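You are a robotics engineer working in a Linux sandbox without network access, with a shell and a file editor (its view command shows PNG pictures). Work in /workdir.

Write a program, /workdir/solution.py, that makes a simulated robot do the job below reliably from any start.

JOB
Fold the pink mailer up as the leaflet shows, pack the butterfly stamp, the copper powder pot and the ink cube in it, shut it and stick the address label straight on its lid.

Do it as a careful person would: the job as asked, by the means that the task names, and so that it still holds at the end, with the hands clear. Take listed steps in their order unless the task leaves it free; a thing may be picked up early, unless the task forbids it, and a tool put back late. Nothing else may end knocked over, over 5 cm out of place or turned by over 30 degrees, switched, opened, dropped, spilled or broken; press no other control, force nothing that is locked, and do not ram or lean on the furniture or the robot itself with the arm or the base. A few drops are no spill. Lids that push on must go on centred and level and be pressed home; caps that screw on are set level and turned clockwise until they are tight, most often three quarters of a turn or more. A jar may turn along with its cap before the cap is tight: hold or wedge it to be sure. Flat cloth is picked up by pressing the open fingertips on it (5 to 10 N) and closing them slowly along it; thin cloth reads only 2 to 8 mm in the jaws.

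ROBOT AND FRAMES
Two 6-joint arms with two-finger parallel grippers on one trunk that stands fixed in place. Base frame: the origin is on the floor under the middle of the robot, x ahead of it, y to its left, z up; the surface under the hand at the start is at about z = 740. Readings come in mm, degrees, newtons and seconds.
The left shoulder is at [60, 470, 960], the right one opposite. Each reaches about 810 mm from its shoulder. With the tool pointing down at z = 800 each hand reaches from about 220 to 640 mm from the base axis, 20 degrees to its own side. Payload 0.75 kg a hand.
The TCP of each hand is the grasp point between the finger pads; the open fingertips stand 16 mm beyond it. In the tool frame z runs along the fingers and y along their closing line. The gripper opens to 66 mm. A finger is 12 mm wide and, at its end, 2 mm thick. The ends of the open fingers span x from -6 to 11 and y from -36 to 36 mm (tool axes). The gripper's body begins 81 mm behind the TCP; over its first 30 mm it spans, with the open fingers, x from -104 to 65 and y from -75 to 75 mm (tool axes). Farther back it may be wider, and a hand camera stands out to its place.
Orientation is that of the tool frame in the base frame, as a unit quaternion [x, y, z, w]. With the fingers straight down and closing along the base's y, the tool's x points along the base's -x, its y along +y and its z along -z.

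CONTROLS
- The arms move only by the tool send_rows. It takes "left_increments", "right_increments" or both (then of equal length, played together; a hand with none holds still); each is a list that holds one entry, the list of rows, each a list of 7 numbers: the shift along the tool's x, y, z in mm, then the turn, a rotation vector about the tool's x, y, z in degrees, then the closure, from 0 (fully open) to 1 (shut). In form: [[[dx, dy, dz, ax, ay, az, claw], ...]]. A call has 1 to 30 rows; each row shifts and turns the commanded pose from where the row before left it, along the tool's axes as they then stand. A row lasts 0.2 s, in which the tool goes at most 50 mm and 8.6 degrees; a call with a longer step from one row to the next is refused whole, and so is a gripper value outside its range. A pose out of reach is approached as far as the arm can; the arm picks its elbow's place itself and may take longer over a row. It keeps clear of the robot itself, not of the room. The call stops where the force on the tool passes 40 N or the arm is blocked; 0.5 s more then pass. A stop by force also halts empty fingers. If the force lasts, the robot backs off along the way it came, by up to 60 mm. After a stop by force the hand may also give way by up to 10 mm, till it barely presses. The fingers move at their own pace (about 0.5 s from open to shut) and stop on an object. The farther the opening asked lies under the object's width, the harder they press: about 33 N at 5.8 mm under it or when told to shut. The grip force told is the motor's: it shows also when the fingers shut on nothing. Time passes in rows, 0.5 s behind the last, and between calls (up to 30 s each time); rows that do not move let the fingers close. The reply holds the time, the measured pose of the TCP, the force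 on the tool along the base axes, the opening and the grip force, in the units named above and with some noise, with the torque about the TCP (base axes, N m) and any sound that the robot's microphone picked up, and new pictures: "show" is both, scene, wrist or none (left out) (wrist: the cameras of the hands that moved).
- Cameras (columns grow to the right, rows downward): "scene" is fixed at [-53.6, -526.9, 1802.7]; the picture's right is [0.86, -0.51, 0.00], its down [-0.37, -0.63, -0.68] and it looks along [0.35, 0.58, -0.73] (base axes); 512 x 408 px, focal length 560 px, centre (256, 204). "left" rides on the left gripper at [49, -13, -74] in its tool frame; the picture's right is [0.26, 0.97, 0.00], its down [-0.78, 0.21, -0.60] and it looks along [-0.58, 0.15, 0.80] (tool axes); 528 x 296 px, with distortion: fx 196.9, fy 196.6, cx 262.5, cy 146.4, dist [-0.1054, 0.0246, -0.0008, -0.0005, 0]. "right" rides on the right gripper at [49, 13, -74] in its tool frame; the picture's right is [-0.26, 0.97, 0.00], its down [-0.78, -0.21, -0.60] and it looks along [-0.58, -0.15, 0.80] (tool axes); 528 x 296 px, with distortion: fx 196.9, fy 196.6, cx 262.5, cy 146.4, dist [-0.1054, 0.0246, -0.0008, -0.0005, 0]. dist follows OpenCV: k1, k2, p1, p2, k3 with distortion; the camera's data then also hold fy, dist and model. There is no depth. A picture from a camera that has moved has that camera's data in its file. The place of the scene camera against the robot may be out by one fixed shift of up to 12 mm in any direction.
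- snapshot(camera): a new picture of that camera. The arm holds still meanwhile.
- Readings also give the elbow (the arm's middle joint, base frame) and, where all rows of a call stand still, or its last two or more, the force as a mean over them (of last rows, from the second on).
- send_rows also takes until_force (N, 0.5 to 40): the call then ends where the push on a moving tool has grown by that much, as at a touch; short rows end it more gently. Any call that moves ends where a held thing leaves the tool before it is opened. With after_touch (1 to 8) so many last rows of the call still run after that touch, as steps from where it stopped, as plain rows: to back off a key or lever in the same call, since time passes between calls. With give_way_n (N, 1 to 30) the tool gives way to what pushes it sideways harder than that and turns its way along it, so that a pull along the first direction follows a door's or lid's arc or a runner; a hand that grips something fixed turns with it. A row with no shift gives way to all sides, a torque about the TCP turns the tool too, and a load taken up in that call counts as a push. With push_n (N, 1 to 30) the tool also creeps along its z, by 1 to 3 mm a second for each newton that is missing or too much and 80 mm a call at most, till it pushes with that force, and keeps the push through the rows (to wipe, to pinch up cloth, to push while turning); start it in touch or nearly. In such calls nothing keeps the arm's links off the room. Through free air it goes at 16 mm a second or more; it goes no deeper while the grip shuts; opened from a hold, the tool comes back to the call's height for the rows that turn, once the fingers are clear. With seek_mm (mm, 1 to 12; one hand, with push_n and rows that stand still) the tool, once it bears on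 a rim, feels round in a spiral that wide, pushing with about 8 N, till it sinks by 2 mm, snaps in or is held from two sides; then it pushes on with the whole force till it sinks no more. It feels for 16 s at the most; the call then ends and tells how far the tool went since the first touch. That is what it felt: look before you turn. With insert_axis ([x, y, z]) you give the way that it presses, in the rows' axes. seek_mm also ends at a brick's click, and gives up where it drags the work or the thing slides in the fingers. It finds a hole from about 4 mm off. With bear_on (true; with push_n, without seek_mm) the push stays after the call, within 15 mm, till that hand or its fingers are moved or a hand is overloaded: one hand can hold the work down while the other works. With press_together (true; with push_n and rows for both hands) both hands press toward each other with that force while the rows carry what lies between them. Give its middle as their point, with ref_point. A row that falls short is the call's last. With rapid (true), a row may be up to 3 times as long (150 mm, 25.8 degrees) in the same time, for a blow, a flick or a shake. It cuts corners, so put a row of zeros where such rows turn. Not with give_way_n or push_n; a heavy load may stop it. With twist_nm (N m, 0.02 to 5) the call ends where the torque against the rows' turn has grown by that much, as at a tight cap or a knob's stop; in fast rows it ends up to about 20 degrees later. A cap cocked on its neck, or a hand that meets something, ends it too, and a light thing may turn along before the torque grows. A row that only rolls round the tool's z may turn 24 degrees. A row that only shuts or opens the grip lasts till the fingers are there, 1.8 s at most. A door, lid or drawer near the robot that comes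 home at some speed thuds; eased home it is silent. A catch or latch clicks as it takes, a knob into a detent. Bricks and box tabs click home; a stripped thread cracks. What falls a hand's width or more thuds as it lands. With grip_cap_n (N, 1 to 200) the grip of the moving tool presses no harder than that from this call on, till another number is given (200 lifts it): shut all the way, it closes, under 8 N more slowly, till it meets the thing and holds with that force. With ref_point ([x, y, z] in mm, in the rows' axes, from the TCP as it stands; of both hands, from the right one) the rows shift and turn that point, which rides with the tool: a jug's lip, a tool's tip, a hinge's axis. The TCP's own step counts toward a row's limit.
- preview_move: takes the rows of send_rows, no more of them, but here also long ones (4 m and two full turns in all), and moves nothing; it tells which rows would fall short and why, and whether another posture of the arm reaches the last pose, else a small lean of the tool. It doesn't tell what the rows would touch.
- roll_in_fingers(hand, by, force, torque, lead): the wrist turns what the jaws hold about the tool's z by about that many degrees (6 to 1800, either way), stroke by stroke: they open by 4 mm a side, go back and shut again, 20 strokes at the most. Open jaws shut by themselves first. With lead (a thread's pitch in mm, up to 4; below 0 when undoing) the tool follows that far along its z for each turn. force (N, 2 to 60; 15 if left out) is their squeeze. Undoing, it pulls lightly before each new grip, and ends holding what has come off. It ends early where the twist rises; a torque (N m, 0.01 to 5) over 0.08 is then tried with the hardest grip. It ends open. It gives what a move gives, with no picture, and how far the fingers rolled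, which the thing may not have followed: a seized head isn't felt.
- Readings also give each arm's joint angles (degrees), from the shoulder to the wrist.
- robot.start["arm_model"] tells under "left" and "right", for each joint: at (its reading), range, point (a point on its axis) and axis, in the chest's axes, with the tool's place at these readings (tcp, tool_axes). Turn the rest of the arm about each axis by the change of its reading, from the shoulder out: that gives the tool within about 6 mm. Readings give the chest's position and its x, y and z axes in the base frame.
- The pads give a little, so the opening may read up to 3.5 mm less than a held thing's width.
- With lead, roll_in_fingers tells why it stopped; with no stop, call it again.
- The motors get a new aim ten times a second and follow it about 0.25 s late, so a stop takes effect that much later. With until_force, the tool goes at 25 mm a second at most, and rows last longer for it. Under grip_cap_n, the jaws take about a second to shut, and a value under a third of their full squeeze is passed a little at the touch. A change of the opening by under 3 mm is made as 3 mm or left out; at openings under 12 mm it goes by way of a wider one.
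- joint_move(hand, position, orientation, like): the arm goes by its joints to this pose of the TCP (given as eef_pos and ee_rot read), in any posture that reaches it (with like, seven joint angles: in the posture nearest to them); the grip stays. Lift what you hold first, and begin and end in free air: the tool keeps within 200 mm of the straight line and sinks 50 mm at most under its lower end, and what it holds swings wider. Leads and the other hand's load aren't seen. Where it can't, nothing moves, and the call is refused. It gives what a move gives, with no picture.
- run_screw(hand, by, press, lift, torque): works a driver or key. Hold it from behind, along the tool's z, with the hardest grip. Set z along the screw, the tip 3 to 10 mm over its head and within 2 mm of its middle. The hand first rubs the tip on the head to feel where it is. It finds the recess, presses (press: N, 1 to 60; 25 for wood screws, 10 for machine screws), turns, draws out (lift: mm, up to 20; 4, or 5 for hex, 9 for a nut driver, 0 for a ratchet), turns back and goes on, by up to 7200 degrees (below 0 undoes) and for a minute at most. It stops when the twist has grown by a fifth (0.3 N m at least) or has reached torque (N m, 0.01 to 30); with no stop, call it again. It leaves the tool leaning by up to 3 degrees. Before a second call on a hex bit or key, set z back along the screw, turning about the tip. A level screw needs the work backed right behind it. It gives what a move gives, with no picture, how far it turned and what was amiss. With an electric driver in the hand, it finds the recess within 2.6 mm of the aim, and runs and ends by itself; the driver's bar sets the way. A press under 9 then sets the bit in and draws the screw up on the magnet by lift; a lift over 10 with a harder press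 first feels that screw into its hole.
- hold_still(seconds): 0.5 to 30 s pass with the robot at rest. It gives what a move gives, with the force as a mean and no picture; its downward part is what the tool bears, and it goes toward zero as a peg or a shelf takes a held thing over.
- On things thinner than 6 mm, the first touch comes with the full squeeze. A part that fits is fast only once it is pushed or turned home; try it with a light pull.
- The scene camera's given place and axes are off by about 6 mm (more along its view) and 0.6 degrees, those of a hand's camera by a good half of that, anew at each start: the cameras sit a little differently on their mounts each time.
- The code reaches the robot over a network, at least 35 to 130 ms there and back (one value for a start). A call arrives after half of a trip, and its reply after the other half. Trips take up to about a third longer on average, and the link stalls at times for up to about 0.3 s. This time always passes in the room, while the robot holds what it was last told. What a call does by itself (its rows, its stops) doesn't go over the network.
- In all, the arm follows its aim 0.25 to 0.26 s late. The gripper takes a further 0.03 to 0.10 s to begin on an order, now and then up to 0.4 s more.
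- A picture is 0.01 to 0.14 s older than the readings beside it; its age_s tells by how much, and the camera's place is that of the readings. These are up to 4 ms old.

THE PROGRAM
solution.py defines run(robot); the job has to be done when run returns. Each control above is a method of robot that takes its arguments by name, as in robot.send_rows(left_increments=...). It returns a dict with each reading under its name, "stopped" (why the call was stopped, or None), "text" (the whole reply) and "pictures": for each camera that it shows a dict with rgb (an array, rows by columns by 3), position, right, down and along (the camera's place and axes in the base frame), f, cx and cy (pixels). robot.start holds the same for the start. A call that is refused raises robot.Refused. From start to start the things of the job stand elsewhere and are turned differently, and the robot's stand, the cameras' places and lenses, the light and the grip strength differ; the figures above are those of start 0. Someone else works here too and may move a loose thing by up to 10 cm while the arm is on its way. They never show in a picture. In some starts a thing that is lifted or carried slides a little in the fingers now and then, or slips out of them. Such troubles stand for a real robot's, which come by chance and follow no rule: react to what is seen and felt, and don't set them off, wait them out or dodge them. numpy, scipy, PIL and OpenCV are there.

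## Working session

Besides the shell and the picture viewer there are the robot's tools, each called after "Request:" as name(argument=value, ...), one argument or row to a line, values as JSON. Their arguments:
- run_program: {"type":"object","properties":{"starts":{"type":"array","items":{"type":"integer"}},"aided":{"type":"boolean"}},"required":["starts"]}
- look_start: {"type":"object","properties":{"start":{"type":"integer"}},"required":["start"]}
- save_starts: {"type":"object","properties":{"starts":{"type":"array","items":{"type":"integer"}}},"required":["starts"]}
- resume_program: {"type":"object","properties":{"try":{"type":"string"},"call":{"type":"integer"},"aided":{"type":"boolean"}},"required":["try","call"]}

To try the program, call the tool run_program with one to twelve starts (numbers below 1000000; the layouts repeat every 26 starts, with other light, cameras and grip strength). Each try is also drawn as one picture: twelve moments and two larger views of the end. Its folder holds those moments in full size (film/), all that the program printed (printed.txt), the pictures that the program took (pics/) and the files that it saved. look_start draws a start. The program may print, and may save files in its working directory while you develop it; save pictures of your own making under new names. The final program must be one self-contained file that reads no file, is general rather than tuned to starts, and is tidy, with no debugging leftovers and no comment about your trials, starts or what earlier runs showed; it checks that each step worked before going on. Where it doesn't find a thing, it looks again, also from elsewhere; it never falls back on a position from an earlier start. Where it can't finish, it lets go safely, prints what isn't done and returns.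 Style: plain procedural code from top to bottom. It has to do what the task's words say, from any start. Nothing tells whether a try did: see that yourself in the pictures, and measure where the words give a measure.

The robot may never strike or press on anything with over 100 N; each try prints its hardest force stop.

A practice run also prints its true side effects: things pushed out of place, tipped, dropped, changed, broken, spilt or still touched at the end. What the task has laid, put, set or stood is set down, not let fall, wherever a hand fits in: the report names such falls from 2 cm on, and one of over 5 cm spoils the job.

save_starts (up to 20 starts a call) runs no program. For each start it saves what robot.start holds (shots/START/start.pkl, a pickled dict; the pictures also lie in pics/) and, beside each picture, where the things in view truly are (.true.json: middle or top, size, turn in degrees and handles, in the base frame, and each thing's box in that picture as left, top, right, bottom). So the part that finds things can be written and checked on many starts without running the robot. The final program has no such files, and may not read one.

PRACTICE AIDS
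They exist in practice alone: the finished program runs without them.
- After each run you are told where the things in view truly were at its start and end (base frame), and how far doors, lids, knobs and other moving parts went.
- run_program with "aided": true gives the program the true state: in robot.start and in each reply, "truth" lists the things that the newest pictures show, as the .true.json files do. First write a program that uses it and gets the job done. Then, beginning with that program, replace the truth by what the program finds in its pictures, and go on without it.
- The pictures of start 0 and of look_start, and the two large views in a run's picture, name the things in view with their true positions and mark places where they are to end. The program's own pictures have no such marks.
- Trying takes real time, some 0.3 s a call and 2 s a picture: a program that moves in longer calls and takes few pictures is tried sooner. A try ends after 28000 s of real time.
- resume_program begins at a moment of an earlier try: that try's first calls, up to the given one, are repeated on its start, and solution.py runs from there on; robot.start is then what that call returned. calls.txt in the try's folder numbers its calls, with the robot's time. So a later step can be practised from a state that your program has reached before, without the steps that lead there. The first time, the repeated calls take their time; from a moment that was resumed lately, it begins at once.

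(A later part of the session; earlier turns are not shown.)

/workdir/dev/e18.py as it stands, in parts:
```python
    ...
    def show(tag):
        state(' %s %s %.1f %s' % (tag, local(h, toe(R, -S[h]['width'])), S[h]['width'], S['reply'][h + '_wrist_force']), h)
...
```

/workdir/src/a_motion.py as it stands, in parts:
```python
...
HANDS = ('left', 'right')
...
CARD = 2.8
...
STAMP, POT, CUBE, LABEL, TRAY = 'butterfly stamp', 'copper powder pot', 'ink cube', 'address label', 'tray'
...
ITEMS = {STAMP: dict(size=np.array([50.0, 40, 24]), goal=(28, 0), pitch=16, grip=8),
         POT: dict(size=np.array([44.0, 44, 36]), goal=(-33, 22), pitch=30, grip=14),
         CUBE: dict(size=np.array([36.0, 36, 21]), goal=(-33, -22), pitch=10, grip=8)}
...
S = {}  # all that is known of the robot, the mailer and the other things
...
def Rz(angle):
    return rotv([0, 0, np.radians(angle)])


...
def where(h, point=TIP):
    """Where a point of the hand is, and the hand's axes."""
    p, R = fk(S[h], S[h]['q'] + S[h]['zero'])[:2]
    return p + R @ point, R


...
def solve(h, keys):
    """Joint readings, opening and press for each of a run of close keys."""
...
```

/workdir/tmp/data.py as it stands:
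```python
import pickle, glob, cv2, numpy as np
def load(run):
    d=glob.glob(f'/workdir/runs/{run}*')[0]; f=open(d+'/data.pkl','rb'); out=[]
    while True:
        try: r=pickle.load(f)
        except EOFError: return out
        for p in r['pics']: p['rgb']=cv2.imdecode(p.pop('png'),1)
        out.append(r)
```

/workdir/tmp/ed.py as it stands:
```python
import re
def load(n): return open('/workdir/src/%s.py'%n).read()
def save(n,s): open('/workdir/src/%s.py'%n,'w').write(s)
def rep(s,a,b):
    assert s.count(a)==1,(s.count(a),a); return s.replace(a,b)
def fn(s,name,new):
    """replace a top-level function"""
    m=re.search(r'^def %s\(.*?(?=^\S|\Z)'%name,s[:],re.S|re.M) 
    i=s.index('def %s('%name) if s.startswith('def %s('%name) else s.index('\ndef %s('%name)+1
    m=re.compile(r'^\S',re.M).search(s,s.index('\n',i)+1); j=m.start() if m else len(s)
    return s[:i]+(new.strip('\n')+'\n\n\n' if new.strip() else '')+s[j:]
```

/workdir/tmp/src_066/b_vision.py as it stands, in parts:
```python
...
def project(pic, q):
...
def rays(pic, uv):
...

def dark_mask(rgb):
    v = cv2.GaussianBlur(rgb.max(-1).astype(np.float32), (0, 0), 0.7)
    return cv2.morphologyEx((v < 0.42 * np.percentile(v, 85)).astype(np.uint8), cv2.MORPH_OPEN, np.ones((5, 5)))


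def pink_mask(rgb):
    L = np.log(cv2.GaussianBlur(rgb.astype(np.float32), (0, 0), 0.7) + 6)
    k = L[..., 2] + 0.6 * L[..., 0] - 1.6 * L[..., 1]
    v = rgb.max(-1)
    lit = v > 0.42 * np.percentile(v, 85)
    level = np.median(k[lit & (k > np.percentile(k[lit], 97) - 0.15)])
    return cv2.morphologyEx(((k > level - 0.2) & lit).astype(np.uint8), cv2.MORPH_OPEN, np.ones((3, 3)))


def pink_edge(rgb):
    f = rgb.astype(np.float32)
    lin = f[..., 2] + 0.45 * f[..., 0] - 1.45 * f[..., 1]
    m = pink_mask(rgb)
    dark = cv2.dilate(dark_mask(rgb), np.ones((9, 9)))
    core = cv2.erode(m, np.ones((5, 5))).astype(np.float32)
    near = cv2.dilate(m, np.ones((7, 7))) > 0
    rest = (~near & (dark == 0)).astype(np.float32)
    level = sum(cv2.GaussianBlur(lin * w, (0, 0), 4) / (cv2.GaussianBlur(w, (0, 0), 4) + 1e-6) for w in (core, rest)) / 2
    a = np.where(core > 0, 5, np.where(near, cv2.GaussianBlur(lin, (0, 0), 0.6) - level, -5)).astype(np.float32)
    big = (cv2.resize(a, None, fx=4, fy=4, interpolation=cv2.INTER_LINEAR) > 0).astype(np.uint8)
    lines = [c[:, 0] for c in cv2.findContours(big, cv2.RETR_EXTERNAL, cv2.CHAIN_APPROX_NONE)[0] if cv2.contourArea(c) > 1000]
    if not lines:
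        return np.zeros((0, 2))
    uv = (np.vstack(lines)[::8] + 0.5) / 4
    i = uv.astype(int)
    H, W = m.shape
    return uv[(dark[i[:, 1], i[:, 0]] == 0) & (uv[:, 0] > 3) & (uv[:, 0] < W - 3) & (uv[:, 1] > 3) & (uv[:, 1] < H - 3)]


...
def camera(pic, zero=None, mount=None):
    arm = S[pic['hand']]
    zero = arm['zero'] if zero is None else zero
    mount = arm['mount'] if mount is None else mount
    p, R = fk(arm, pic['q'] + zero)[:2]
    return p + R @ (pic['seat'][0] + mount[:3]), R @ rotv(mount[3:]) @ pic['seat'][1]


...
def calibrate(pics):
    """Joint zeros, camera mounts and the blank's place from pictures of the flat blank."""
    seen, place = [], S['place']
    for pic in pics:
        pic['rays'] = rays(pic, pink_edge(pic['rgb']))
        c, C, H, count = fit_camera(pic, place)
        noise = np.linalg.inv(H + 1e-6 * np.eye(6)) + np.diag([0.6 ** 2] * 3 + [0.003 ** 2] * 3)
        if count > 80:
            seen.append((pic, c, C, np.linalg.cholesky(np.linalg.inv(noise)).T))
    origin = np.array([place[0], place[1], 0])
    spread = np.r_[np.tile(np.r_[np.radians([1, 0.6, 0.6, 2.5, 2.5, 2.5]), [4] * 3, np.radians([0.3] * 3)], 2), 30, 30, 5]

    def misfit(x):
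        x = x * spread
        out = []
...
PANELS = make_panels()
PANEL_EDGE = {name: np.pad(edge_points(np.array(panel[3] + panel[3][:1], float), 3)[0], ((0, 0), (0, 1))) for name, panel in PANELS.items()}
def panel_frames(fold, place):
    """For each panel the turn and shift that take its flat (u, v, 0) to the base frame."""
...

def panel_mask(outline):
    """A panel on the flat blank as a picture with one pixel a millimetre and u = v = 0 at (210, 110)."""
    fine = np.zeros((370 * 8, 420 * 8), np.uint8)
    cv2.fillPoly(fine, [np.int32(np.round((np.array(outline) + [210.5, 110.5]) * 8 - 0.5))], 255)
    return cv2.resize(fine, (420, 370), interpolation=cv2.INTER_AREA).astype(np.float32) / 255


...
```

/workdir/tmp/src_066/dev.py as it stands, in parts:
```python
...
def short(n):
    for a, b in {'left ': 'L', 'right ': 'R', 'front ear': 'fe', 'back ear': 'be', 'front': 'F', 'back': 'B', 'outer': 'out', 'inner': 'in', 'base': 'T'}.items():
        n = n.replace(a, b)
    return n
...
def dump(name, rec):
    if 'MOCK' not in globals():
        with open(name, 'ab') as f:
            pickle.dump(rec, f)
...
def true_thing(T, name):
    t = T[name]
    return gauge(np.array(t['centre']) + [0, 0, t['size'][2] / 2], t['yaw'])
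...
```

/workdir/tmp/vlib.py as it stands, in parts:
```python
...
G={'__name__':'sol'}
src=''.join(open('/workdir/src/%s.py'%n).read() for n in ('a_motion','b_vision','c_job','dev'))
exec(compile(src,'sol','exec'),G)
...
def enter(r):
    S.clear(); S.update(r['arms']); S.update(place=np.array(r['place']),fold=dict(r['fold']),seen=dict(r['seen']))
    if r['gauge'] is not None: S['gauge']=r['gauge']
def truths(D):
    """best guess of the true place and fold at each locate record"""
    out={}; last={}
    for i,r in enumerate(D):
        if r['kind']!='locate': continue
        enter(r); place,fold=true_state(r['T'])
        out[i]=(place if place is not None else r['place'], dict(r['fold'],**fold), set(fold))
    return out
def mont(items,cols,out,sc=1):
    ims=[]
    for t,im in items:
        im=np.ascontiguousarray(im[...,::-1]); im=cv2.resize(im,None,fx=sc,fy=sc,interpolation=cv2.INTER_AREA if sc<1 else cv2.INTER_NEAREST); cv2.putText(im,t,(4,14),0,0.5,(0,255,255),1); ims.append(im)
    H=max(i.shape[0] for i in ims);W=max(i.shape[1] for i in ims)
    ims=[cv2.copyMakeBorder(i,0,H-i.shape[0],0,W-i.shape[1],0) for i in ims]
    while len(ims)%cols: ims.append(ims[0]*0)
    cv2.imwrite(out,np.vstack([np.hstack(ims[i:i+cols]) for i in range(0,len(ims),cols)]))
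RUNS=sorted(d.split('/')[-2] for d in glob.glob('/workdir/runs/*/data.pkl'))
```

View /workdir/tmp/m.png

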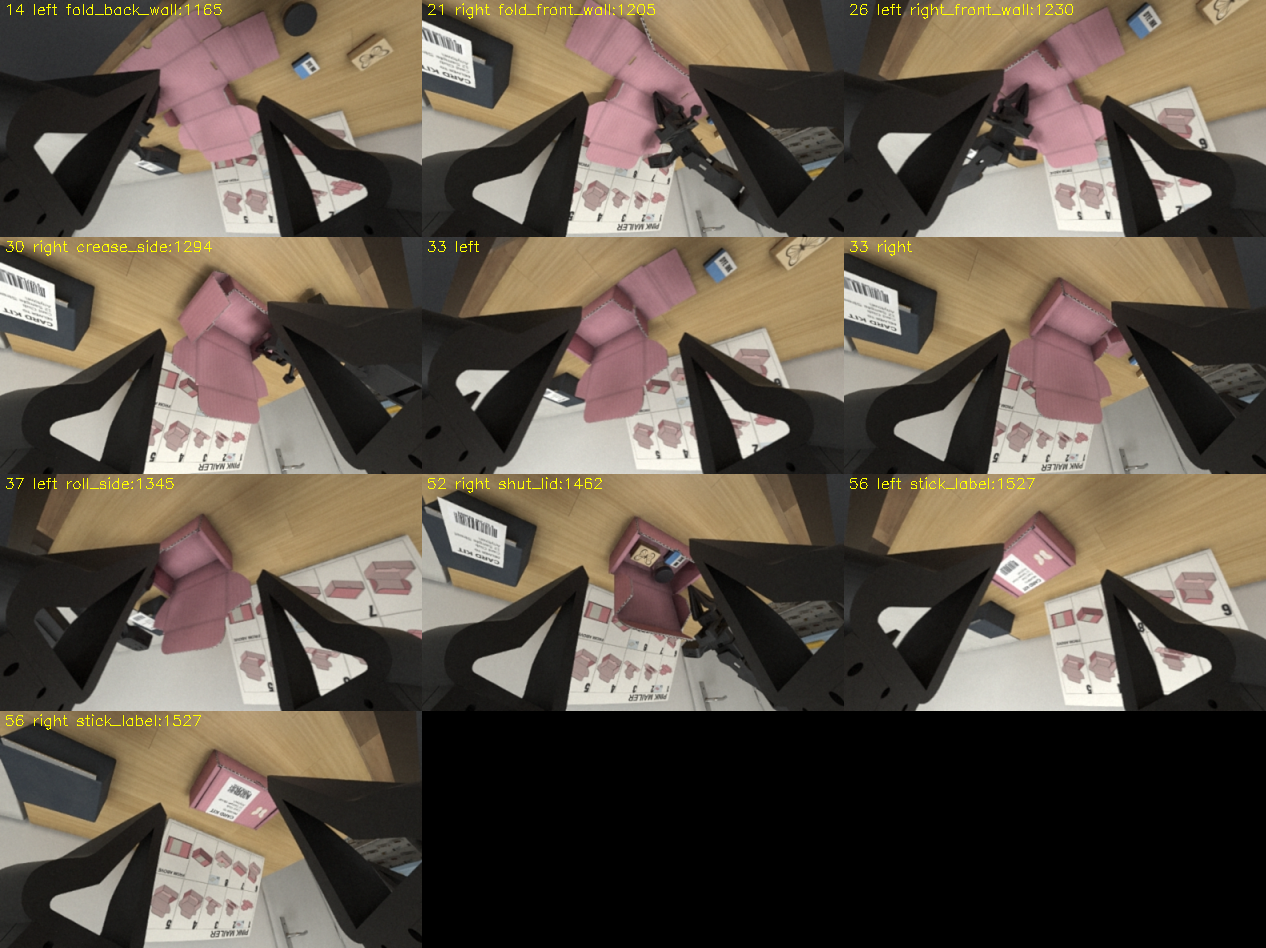

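```bash
cd /workdir/tmp && cat > e2.py <<'E'
from ed import *
b=load('b_vision')
i=b.index('def panel_mask(')
b=b[:i]+'''def panel_masks(outline):
    """A panel on the flat blank, one pixel a millimetre with u = v = 0 at (210, 110), softened for each coarseness."""
    fine = np.zeros((370 * 8, 420 * 8), np.uint8)
    cv2.fillPoly(fine, [np.int32(np.round((np.array(outline) + [210.5, 110.5]) * 8 - 0.5))], 255)
    mask = cv2.resize(fine, (420, 370), interpolation=cv2.INTER_AREA).astype(np.float32) / 255
    return {k: cv2.GaussianBlur(mask, (0, 0), 0.8 * k) for k in (1, 2, 4)}


PANEL_MASKS = {name: panel_masks(panel[3]) for name, panel in PANELS.items()}


def shrunk(image, k):
    return cv2.resize(image, None, fx=1 / k, fy=1 / k, interpolation=cv2.INTER_AREA)


def read_card(pic):
    """For coarseness 1, 2 and 4: each pixel's share of card and of the card's redder outside, and its weight."""
    pinkness, redness = colours(pic['rgb'])
    level, inside = S[pic['hand']]['colour']
    card = card_share(pic['rgb'], level)
    outside = card * np.clip((redness - inside - 0.04) / 0.07, 0, 1)
    weight = 1 - cv2.dilate(dark_mask(pic['rgb']), np.ones((5, 5))).astype(np.float32)
    rows, columns = card.shape
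    D = rays(pic, np.mgrid[:columns, :rows].T + 0.5).reshape(rows, columns, 3).astype(np.float32)
    return {k: dict(pic, k=k, pose=camera(pic), rays=shrunk(D, k), weight=shrunk(weight, k),
                    seen=shrunk(np.dstack([card, outside]) * weight[..., None], k)) for k in (1, 2, 4)}


def draw_mailer(pic, frames):
    """The shares of card and of its outside that each pixel would show."""
    c, C = pic['pose']
    card, outside = np.zeros((2,) + pic['weight'].shape, np.float32)
    depth = card + 1e4
    for name, (R, t) in frames.items():
        uv = project(pic, (PANEL_EDGE[name][::4] @ R.T + t - c) @ C) / pic['k']
        (x0, y0), (x1, y1) = np.maximum([uv.min(0) - 4, uv.max(0) + 5], 0).astype(int)
        box, eye = np.s_[y0:y1, x0:x1], (R.T @ (c - t)).astype(np.float32)
        if card[box].size and abs(eye[2]) > CARD:
            D = cv2.transform(pic['rays'][box], R.T @ C)
            k = np.float32(np.sign(eye[2]) * CARD / 2 - eye[2]) / (D[..., 2] + 1e-9)
            cover = cv2.remap(PANEL_MASKS[name][pic['k']], eye[0] + 210 + k * D[..., 0], eye[1] + 110 + k * D[..., 1], cv2.INTER_LINEAR) * (k > 0)
            card[box] += cover
            cover *= k < depth[box]
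            outside[box] += cover * ((eye[2] < 0) - outside[box])
            depth[box] = np.where(cover > 0.5, k, depth[box])
    return np.dstack([np.minimum(card, 1), outside])


def unlike(views, x, k, blur=0.8):
    """Pixel by pixel, how the mailer with place and angles x differs from the pictures."""
    frames = panel_frames(dict(zip(PANELS, x[3:])), x[:3])
    return np.concatenate([(cv2.GaussianBlur(draw_mailer(v[k], frames) * v[k]['weight'][..., None] - v[k]['seen'], (0, 0), blur)
                            * np.float32([k, 0.6 * k])).ravel() for v in views])


def refine(views, x, free, expected, spread, k, blur, rounds):
    """Damped Gauss-Newton steps on some of the parameters, each drawn toward what is expected of it."""
    def cost(r, x):
        return r @ r + NOISE * np.log1p(((x - expected) / spread) ** 2).sum()

    r = unlike(views, x, k, blur)
    for _ in range(rounds):
        J = np.array([unlike(views, x + k * e, k, blur) - unlike(views, x - k * e, k, blur) for e in np.eye(len(x))[free]]) / (2 * k)
        pull = (NOISE / (spread ** 2 + (x - expected) ** 2))[free]
        step = np.zeros(len(x))
        step[free] = -np.linalg.solve(J @ J.T + np.diag(pull + 0.02), J @ r + pull * (x - expected)[free])
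        options = [(r, x)] + [(unlike(views, x + f * step, k, blur), x + f * step) for f in (0.4, 1, 2)]
        r, better = min(options, key=lambda option: cost(*option))
        x, change = better, np.abs(better - x).max()
        if change < 0.25 * k:
            break
    return x, cost(r, x)


NOISE = 12.0


def fit_mailer(views, creases):
    expected = np.r_[S['place'], [S['fold'][name] for name in PANELS]]
    named = [3 + list(PANELS).index(name) for name in creases]
    spread = np.r_[15, 15, 6, [2.0] * len(PANELS)]
    spread[named] = 15
    x = refine(views, expected, [0, 1, 2], expected, spread, 4, 1.5, 5)[0]
    for i in named * 2:
        options = [x] + [np.r_[x[:i], a, x[i + 1:]] for a in (np.arange(0, 31, 5) if i == 3 else np.arange(-40, 131, 8))]
        x = min(options, key=lambda y: np.sum(unlike(views, y, 4) ** 2) + NOISE * np.log1p(((y[i] - expected[i]) / spread[i]) ** 2))
    for k, rounds in ((4, 4), (2, 3), (1, 2)):
        x, cost = refine(views, x, list(range(len(x))), expected, spread, k, 0.8, rounds)
    return x, cost
'''
b=fn(b,'pink_mask','''
def colours(rgb):
    """How pink and how red each pixel is, whatever its brightness."""
    L = np.log(cv2.GaussianBlur(rgb.astype(np.float32), (0, 0), 0.7) + 6)
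    return L[..., 2] + 0.6 * L[..., 0] - 1.6 * L[..., 1], L[..., 0] - L[..., 1]


def card_colour(rgb):
    """Pinkness and redness of the card in a picture that shows much of the flat blank."""
    pinkness, redness = [c[lit(rgb, 0.42)] for c in colours(rgb)]
    card = pinkness > np.percentile(pinkness, 97) - 0.15
    return np.median(pinkness[card]), np.median(redness[card])


def lit(rgb, share):
    v = cv2.GaussianBlur(rgb.max(-1).astype(np.float32), (0, 0), 0.7)
    return v > share * np.percentile(v, 85)


def card_share(rgb, level):
    """How much of each pixel is pink card; along its edges by the mix of the colours on either side."""
    mix = cv2.GaussianBlur(rgb.astype(np.float32) @ np.float32([0.45, -1.45, 1]), (0, 0), 0.6)
    pink = cv2.morphologyEx(((colours(rgb)[0] > level - 0.17) & lit(rgb, 0.25)).astype(np.uint8), cv2.MORPH_OPEN, np.ones((3, 3)))
    core, near = cv2.erode(pink, np.ones((3, 3))), cv2.dilate(pink, np.ones((7, 7)))
    rest = 1 - np.maximum(near, cv2.dilate(dark_mask(rgb), np.ones((5, 5))))
    high, low = [cv2.GaussianBlur(mix * w, (0, 0), 4) / (cv2.GaussianBlur(w.astype(np.float32), (0, 0), 4) + 1e-6) for w in (core, rest)]
    share = np.clip((mix - low) / np.maximum(high - low, 4), 0, 1) * near
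    return np.maximum(share, cv2.erode(pink, np.ones((5, 5))))
''')
b=fn(b,'dark_mask','''
def dark_mask(rgb):
    """Where a picture shows the robot or something else that is dark and colourless."""
    return cv2.morphologyEx((~lit(rgb, 0.42) & (colours(rgb)[1] < 0.25) | ~lit(rgb, 0.25)).astype(np.uint8), cv2.MORPH_OPEN, np.ones((3, 3)))
''')
b=fn(b,'pink_edge','''
def pink_edge(rgb, level):
    """Points on the outline of the card."""
    big = cv2.resize(card_share(rgb, level), None, fx=4, fy=4, interpolation=cv2.INTER_LINEAR) > 0.5
    lines = cv2.findContours(big.astype(np.uint8), cv2.RETR_EXTERNAL, cv2.CHAIN_APPROX_NONE)[0]
    uv = (np.vstack([[[0, 0]]] + [c[:, 0] for c in lines if cv2.contourArea(c) > 1000])[::8] + 0.5) / 4
    clear = cv2.erode(1 - dark_mask(rgb), np.ones((9, 9)), borderValue=0)
    return uv[clear[uv[:, 1].astype(int), uv[:, 0].astype(int)] > 0]
''')
b=rep(b,'''    seen, place = [], S['place']
    for pic in pics:
        pic['rays'] = rays(pic, pink_edge(pic['rgb']))''','''    seen, place = [], S['place']
    for h in HANDS:
        S[h]['colour'] = np.median([card_colour(pic['rgb']) for pic in pics if pic['hand'] == h], axis=0)
    for pic in pics:
        pic['rays'] = rays(pic, pink_edge(pic['rgb'], S[pic['hand']]['colour'][0]))''')
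save('b_vision',b)
E
python3 e2.py && cat > v3.py <<'E'
from vlib import *
run=sys.argv[1]; D=load_run(run); TR=truths(D); items=[]
col={h:np.median([card_colour(p['rgb']) for r in D if r['kind']=='survey' for p in r['pics'] if p['hand']==h],axis=0) for h in HANDS}
for i in [int(a) for a in sys.argv[2:]]:
    i=sorted(TR)[i]; r=D[i]; enter(r)
    for h in HANDS: S[h]['colour']=col[h]
    for h,pic in zip(HANDS,r['pics']):
        if S[h]['press']: continue
        v=read_card(pic)[1]; d=draw_mailer(v,panel_frames(TR[i][1],TR[i][0]))
        o=np.dstack([v['seen'][...,0],v['seen'][...,0]-v['seen'][...,1],0.4*(1-v['weight'])]); e=np.dstack([d[...,0],d[...,0]-d[...,1],0.4*(1-v['weight'])])
        res=0.5+0.5*(d*v['weight'][...,None]-v['seen']); res=np.dstack([res[...,0],(res[...,0]+res[...,1])/2,res[...,0]])
        items+=[(str(i),pic['rgb'][:,90:440])]+[('',np.uint8(np.clip(x,0,1)*255)[:,90:440]) for x in (o,res)]
mont(items,6,'m.png',0.75)
E
rm m.png; python3 v3.py 066_start7 12 19 24 28 31 35 -4 && ls m.png
```

```text
m.png
```

View /workdir/tmp/m.png

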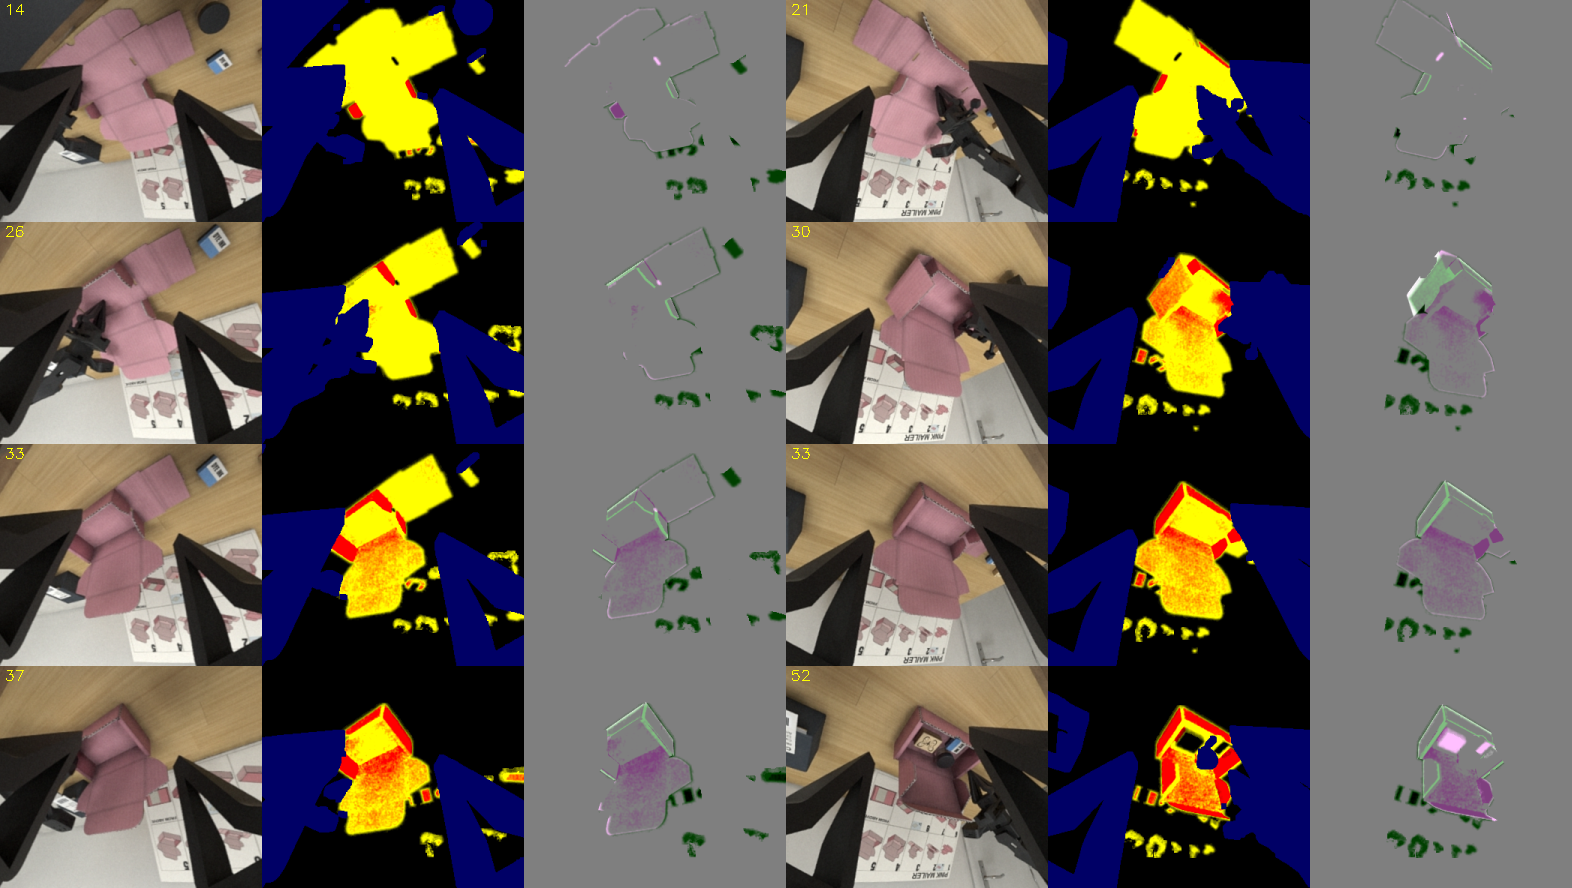

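```bash
cd /workdir/tmp && cat > v4.py <<'E'
from vlib import *
for run in sys.argv[1:]:
    D=load_run(run); TR=truths(D)
    col={h:np.median([card_colour(p['rgb']) for r in D if r['kind']=='survey' for p in r['pics'] if p['hand']==h],axis=0) for h in HANDS}
    for h in HANDS:
        F={0:[],1:[]}
        for i,(place,fold,known) in TR.items():
            r=D[i]; enter(r); S[h]['colour']=col[h]
            if S[h]['press'] or i<8: continue
            pic=r['pics'][HANDS.index(h)]; v=read_card(pic)[1]; d=draw_mailer(v,panel_frames(fold,place))
            f=np.dstack([pic['rgb'][...,0],colours(pic['rgb'])[1]-col[h][1],colours(pic['rgb'])[0]-col[h][0]])
            er=lambda m:(cv2.erode((m&(v['seen'][...,0]>0.9)).astype(np.uint8),np.ones((5,5)))>0)
            F[0].append(f[er((d[...,0]>0.9)&(d[...,1]<0.1))]); F[1].append(f[er(d[...,1]>0.9)])
        for c in (0,1):
            X=np.vstack(F[c]); s=''
            for lo in range(60,240,25):
                Y=X[(X[:,0]>=lo)&(X[:,0]<lo+25)]
                s+=' %3d/%3d/%3d'%tuple(100*np.percentile(Y[:,1],[15,50,85])) if len(Y)>100 else ' '*12
            print(run[4:].ljust(8),h[0],'in out'.split()[c].ljust(3),s, col[h].round(2).tolist() if c==0 else '')
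E
python3 v4.py 066_start7 066_start14 065_start2
```

```text
start7   l in     4/  7/ 22   3/  7/ 11   3/  5/  8   1/  4/  6   0/  0/  3  -1/  0/  0  -1/  0/  0             [0.2199999988079071, 0.2800000011920929]
start7   l out   19/ 22/ 24  15/ 17/ 21  13/ 15/ 18   9/ 10/ 11   2/  2/  3   2/  3/  3   2/  3/  3             
start7   r in     4/  7/ 17   4/  7/ 10   3/  5/  8   2/  4/  6   0/  0/  3   0/  0/  0  -1/  0/  0             [0.20999999344348907, 0.2800000011920929]
start7   r out   17/ 20/ 24  14/ 17/ 24  12/ 14/ 16   8/ 11/ 12   5/  6/  7   2/  3/  3   2/  3/  3             
start14  l in     5/ 10/ 24   4/  8/ 19   4/  7/ 10   3/  5/  8   2/  4/  6   0/  1/  2   0/  0/  1   0/  0/  0 [0.20999999344348907, 0.25]
start14  l out   18/ 25/ 28  20/ 25/ 28  16/ 18/ 23  14/ 17/ 18   8/  9/ 11               2/  3/  3   2/  2/  3 
start14  r in     6/  9/ 14   5/  8/ 10   4/  5/  8   2/  4/  5   0/  0/  1   0/  0/  0                         [0.23000000417232513, 0.27000001072883606]
start14  r out   20/ 22/ 25  15/ 17/ 25  12/ 14/ 16  10/ 11/ 12   2/  2/  3   2/  2/  3                         
start2   l in     6/ 10/ 28   4/  7/ 14   4/  6/  9   3/  4/  6   0/  1/  4   0/  0/  0   0/  0/  0             [0.25999999046325684, 0.33000001311302185]
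start2   l out   21/ 23/ 26  16/ 21/ 26  15/ 17/ 19   8/  9/ 14   7/  9/ 10   2/  3/  3   2/  3/  3   2/  3/  3 
start2   r in     5/  7/ 16   4/  7/  9   3/  6/  8   2/  4/  6   0/  0/  3   0/  0/  0  -1/  0/  0             [0.25, 0.30000001192092896]
start2   r out   15/ 17/ 18  13/ 17/ 22  12/ 14/ 15   9/ 10/ 13   5/  6/  7   3/  3/  3                         
```

```bash
cd /workdir/tmp && cat > e3.py <<'E'
from ed import *
b=load('b_vision')
b=fn(b,'read_card','''
def read_card(pic):
    """A picture at coarseness 1, 2 and 4, with each pixel's ray, weight and weighted share of card."""
    card = card_share(pic['rgb'], S[pic['hand']]['pink'])
    weight = 1 - cv2.dilate(dark_mask(pic['rgb']), np.ones((5, 5))).astype(np.float32)
    rows, columns = card.shape
    D = rays(pic, np.mgrid[:columns, :rows].T + 0.5).reshape(rows, columns, 3).astype(np.float32)
    return {k: dict(pic, k=k, pose=camera(pic), rays=shrunk(D, k), weight=shrunk(weight, k), card=shrunk(card * weight, k)) for k in (1, 2, 4)}
''')
b=fn(b,'draw_mailer','''
def draw_mailer(pic, frames):
    """The share of card that each pixel would show."""
    c, C = pic['pose']
    card = np.zeros_like(pic['card'])
    for name, (R, t) in frames.items():
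        uv = project(pic, (PANEL_EDGE[name][::4] @ R.T + t - c) @ C) / pic['k']
        (x0, y0), (x1, y1) = np.maximum([uv.min(0) - 4, uv.max(0) + 5], 0).astype(int)
        box, eye = np.s_[y0:y1, x0:x1], (R.T @ (c - t)).astype(np.float32)
        if card[box].size and abs(eye[2]) > CARD:
            D = cv2.transform(pic['rays'][box], R.T @ C)
            k = -eye[2] / (D[..., 2] + 1e-9)
            card[box] += (k > 0) * cv2.remap(PANEL_MASKS[name][pic['k']], eye[0] + 210 + k * D[..., 0], eye[1] + 110 + k * D[..., 1], cv2.INTER_LINEAR)
    return np.minimum(card, 1)
''')
b=fn(b,'unlike','''
def unlike(views, x, k, blur=0.8):
    """Pixel by pixel, how the mailer with place and angles x differs from the pictures."""
    frames = panel_frames(dict(zip(PANELS, x[3:])), x[:3])
    return k * np.concatenate([cv2.GaussianBlur(draw_mailer(v[k], frames) * v[k]['weight'] - v[k]['card'], (0, 0), blur).ravel() for v in views])
''')
b=fn(b,'card_colour','''
def card_colour(rgb):
    """The pinkness of the card in a picture that shows much of the flat blank."""
    pinkness = colours(rgb)[0][lit(rgb, 0.42)]
    return np.median(pinkness[pinkness > np.percentile(pinkness, 97) - 0.15])
''')
b=rep(b,"""    pink = cv2.morphologyEx(((colours(rgb)[0] > level - 0.17) & lit(rgb, 0.25)).astype(np.uint8), cv2.MORPH_OPEN, np.ones((3, 3)))
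""","""    pinkness, redness = colours(rgb)
    pink = cv2.morphologyEx(((pinkness > level - 0.14) & (redness > 0.1) & lit(rgb, 0.25)).astype(np.uint8), cv2.MORPH_OPEN, np.ones((3, 3)))
""")
b=rep(b,"""S[h]['colour'] = np.median([card_colour(pic['rgb']) for pic in pics if pic['hand'] == h], axis=0)""","""S[h]['pink'] = np.median([card_colour(pic['rgb']) for pic in pics if pic['hand'] == h])""")
b=rep(b,"S[pic['hand']]['colour'][0]","S[pic['hand']]['pink']")
save('b_vision',b)
E
python3 e3.py && cat > v5.py <<'E'
import os; os.environ['OMP_NUM_THREADS']=os.environ['OPENBLAS_NUM_THREADS']='1'
from vlib import *
cv2.setNumThreads(1)
def one(run,only=None):
    D=load_run(run); TR=truths(D); out=[]
    col={h:np.median([card_colour(p['rgb']) for r in D if r['kind']=='survey' for p in r['pics'] if p['hand']==h]) for h in HANDS}
    for i,(place,fold,known) in TR.items():
        if only and i not in only: continue
        r=D[i]; enter(r)
        for h in HANDS: S[h]['pink']=col[h]
        t=time.time()
        pics=[p for p in r['pics'] if not S[p['hand']]['press']]
        if not pics: continue
        views=[read_card(p) for p in pics]
        x,cost=fit_mailer(views,r['creases'])
        out.append(dict(run=run,i=i,by=r['by'].split('<')[-1].split(':')[0],x=x,cost=cost,true=np.r_[place,[fold[n] for n in PANELS]],known=known,creases=r['creases'],t=time.time()-t,
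                        start=np.r_[r['place'],[r['fold'][n] for n in PANELS]],hands=''.join(p['hand'][0] for p in pics)))
    return out
if __name__=='__main__':
    from multiprocessing import Pool
    with Pool(2) as P: R=sum(P.map(one,[r for r in RUNS if any(r.startswith(a) for a in sys.argv[1:])],1),[])
    pickle.dump(R,open('v5.pkl','wb'))
E
cat > v6.py <<'E'
from vlib import *
R=pickle.load(open('v5.pkl','rb')); names=list(PANELS); lim=float(sys.argv[1]) if len(sys.argv)>1 else 1
print(len(R),'t',np.mean([r['t'] for r in R]).round(1))
by={}
for r in R:
    e=r['x']-r['true']; e[:2]=e[:2]@Rz(r['true'][2])[:2,:2]; r['e']=e; by.setdefault(r['by']+' '+r['hands'],[]).append(r)
for k,rs in by.items():
    E=np.array([r['e'] for r in rs]); s='%-22s n%3d'%(k,len(rs))+''.join(' %s %+.1f~%.1f'%(a,np.median(E[:,j]),np.percentile(np.abs(E[:,j]-np.median(E[:,j])),85)) for j,a in enumerate('uvy'))
    for j,n in enumerate(names):
        v=[r['e'][3+j] for r in rs if n in r['known']]
        if len(v)>1 and np.percentile(np.abs(v),85)>2.5*lim: s+=' %s %+.0f~%.0f'%(short(n),np.median(v),np.percentile(np.abs(v-np.median(v)),85))
    print(s[:190])
E
time python3 v5.py 066_start7 066_start14 && python3 v6.py
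```

```text
91 t 1.2
turn_blank lr          n  8 u -0.4~0.7 v +0.3~1.0 y -0.0~0.1
fold_back_ear l        n  4 u -0.1~0.3 v +0.8~0.2 y +0.0~0.2
fold_back_ear r        n  4 u -0.4~0.7 v +0.5~0.5 y -0.1~0.2
fold_back_wall l       n  8 u -0.6~1.5 v +1.2~0.5 y +0.0~0.2
start_front_wall l     n  2 u -1.4~0.7 v +0.7~0.5 y -0.1~0.0
start_front_wall r     n  4 u +0.3~0.6 v +1.4~0.9 y -0.1~0.1 B +0~3 lid +0~4 Lout -0~3
fold_front_wall r      n  4 u +0.1~0.2 v +0.8~0.6 y -0.2~0.1 Lfe +0~4
fold_front_ear r       n  4 u -0.0~0.7 v +0.3~0.9 y +0.2~0.2 F +1~3
fold_front_ear l       n  4 u -1.7~1.0 v +0.7~0.6 y +0.0~0.2 F -1~4 Lfe -1~2
right_front_wall l     n  4 u -1.8~1.2 v +0.7~1.0 y +0.1~0.1 F -0~3
crease_side lr         n  2 u -1.1~0.1 v +0.8~0.7 y +0.2~0.1
crease_side r          n  4 u +0.7~0.3 v +0.1~0.6 y +0.2~0.1
roll_side r            n  4 u +0.4~0.4 v -0.4~0.3 y +0.3~0.4 Lbe +1~3 Rin +0~6
 lr                    n  3 u -0.4~0.2 v +0.5~0.8 y +0.1~0.1 tuck +6~0 Lwing +4~0 Rout -1~3 Rtop -1~8 Rwing +4~1
crease_side l          n  4 u -1.1~0.9 v +0.4~0.5 y -0.1~0.2 Lbe +0~4 Lin -3~0 Rfe -1~2
roll_side l            n  4 u -1.9~1.0 v +0.5~0.7 y +0.1~0.1 Ltop -5~0 Lin +3~3
pack lr                n 12 u -0.1~1.0 v +0.2~1.2 y +0.1~0.2
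fold_lid_flaps lr      n  4 u -0.5~0.8 v +0.6~0.7 y +0.1~0.1 tuck +3~4
shut_lid r             n  2 u +1.1~0.4 v +0.1~0.2 y +0.1~0.3
shut_lid lr            n  2 u -0.9~0.1 v +0.3~0.7 y -0.0~0.1
stick_label lr         n  4 u -1.0~0.9 v +1.4~1.4 y -0.9~1.0 B +7~8
real	0m59.905s
user	1m47.745s
sys	0m1.372s
```

```bash
cd /workdir/tmp && cat > v7.py <<'E'
from vlib import *
items=[];seen=set()
for run in RUNS[::-1]:
    n=run.split('start')[1]
    if n in seen or run<'062': continue
    seen.add(n); r=load_run(run)[0]
    if r['kind']=='overview': items.append((n,r['pics'][0]['rgb']))
    if n in('22','0'): items+=[(n,p['rgb']) for p in r['pics'][1:]]
mont(items,5,'m.png',0.58)
E
rm m.png; python3 v7.py; ls m.png; (python3 v5.py 063 065 066 > v5.log 2>&1 &)
```

```text
m.png
```

View /workdir/tmp/m.png

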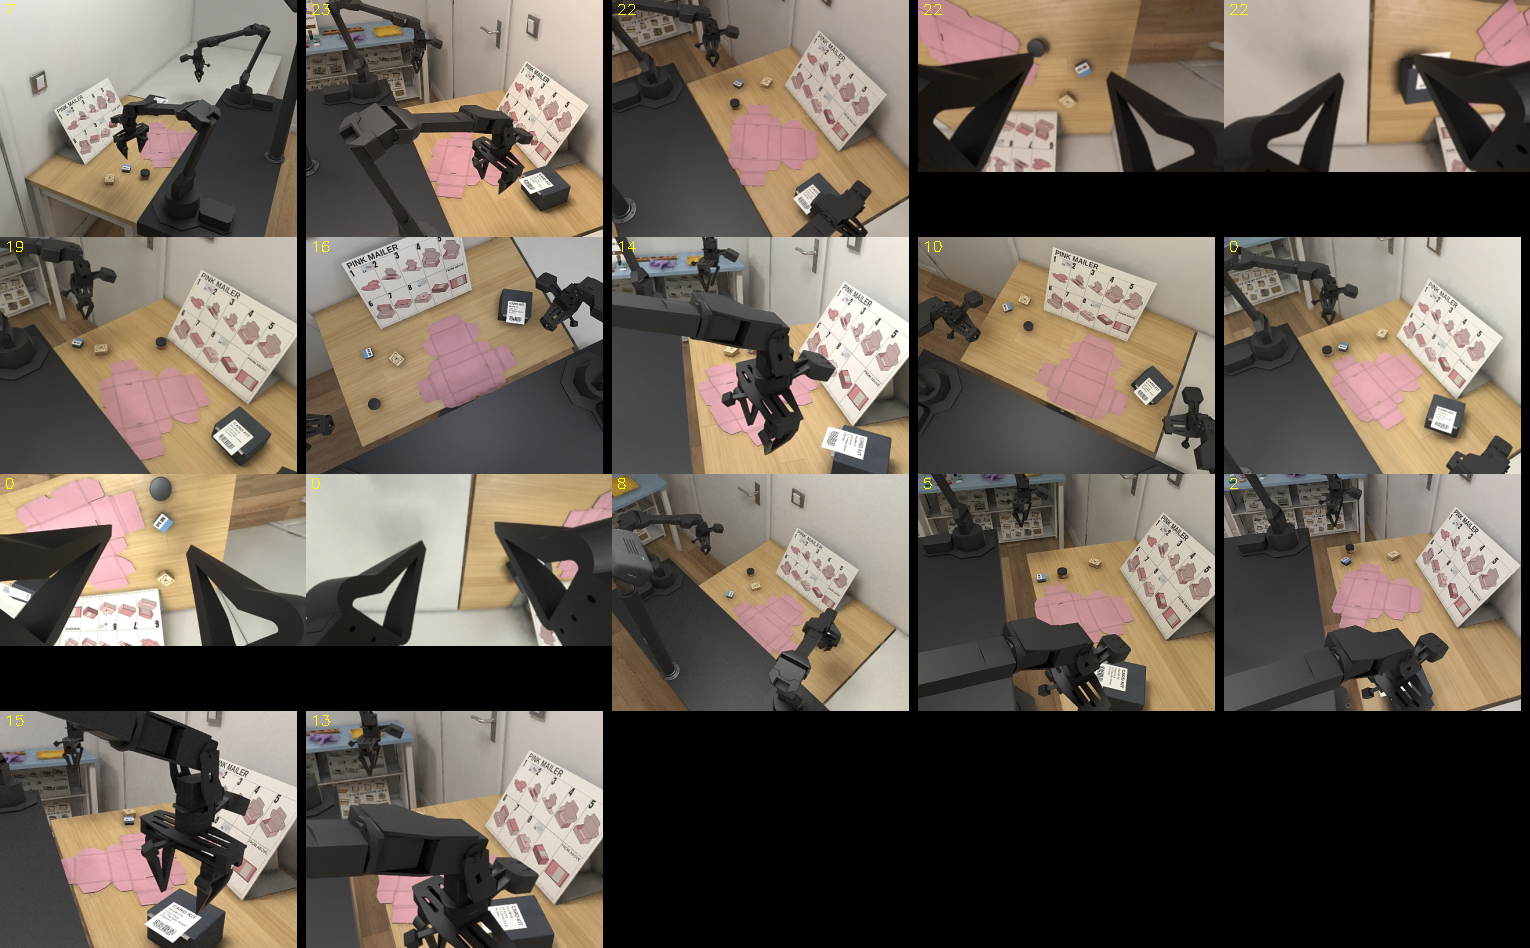

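```bash
cd /workdir/tmp && cat > v8.py <<'E'
from vlib import *
def flat(pic,top,yaw,half,res):
    g=np.mgrid[-half:half:res,-half:half:res].T+res/2
    P=top+np.dstack([g[...,0],-g[...,1],0*g[...,0]])@Rz(yaw).T
    c,C=camera(pic); uv=(project(pic,(P-c)@C)-0.5).astype(np.float32)
    return cv2.remap(pic['rgb'],uv[...,0],uv[...,1],cv2.INTER_LINEAR)
if __name__=='__main__':
    items={n:[] for n in list(ITEMS)+[LABEL]}
    for run in ['066_start7','066_start14','065_start5','065_start2','065_start8']:
        for r in load_run(run):
            if r['kind']=='spot' and r['name'] in r['T']:
                enter(r); top,yaw=true_thing(r['T'],r['name'])
                items[r['name']].append((run[9:],flat(r['pics'][0],top,yaw,*((60,0.75) if r['name']==LABEL else (40,0.5)))))
    mont(sum([(v+v)[:9] for v in items.values()],[]),9,'m.png')
E
rm m.png; python3 v8.py; ls m.png
```

```text
m.png
```

View /workdir/tmp/m.png

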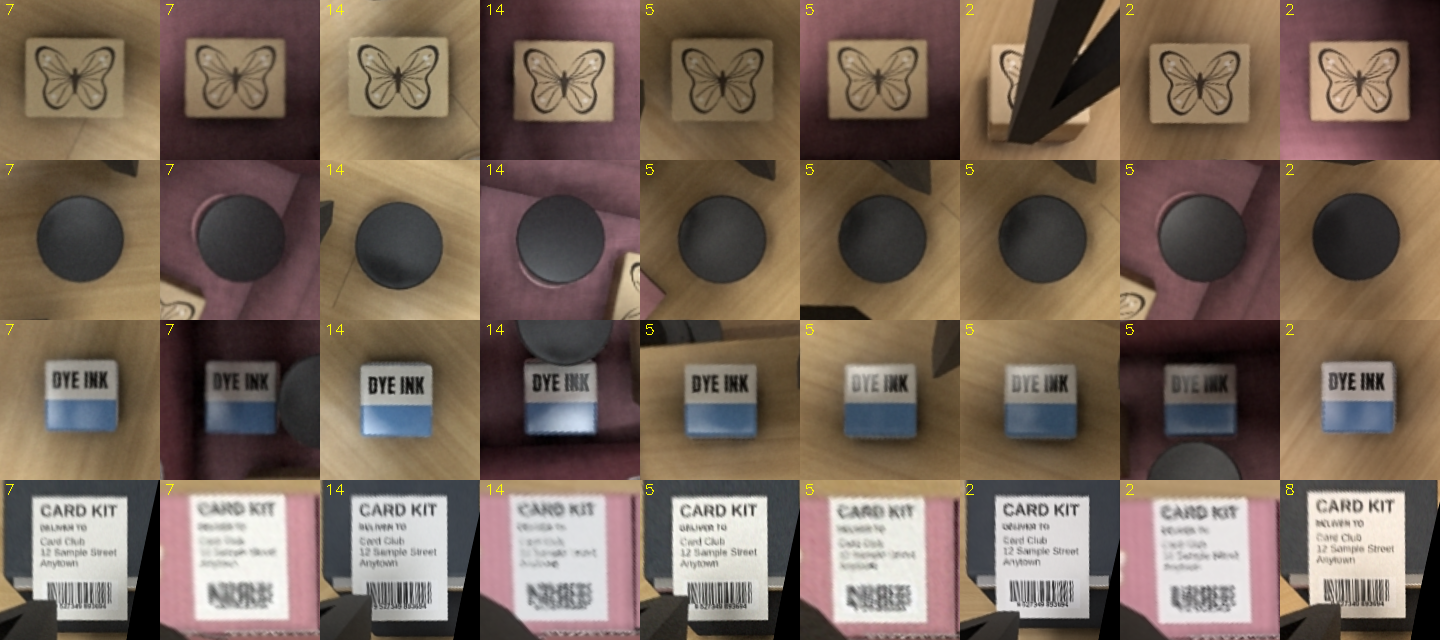

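```bash
cd /workdir/tmp && cat > v9.py <<'E'
from v8 import *
ims={n:[] for n in (STAMP,LABEL,CUBE)}
for run in ['066_start7','066_start14','065_start5','065_start2','065_start8']:
    seen=set()
    for r in load_run(run):
        if r['kind']=='spot' and r['name'] in ims and r['name'] in r['T'] and r['name'] not in seen:
            seen.add(r['name']); enter(r); top,yaw=true_thing(r['T'],r['name'])
            if run!='065_start2': ims[r['name']].append(flat(r['pics'][0],top,yaw,*((50,0.25) if r['name']==LABEL else (30,0.15))))
out=[]
for n,v in ims.items():
    im=v[1].copy(); half=50 if n==LABEL else 30
    for k in range(-half,half+1,10): 
        p=int((k+half)*400/(2*half)); im[min(p,399),::4]=(255,0,0); im[::4,min(p,399)]=(255,0,0)
    out.append((n,im))
mont(out,3,'m.png')
E
rm m.png; python3 v9.py; ls m.png; sleep 240; cat v5.log; ps aux | grep v5.py | wc -l
```

```text
m.png
4
```

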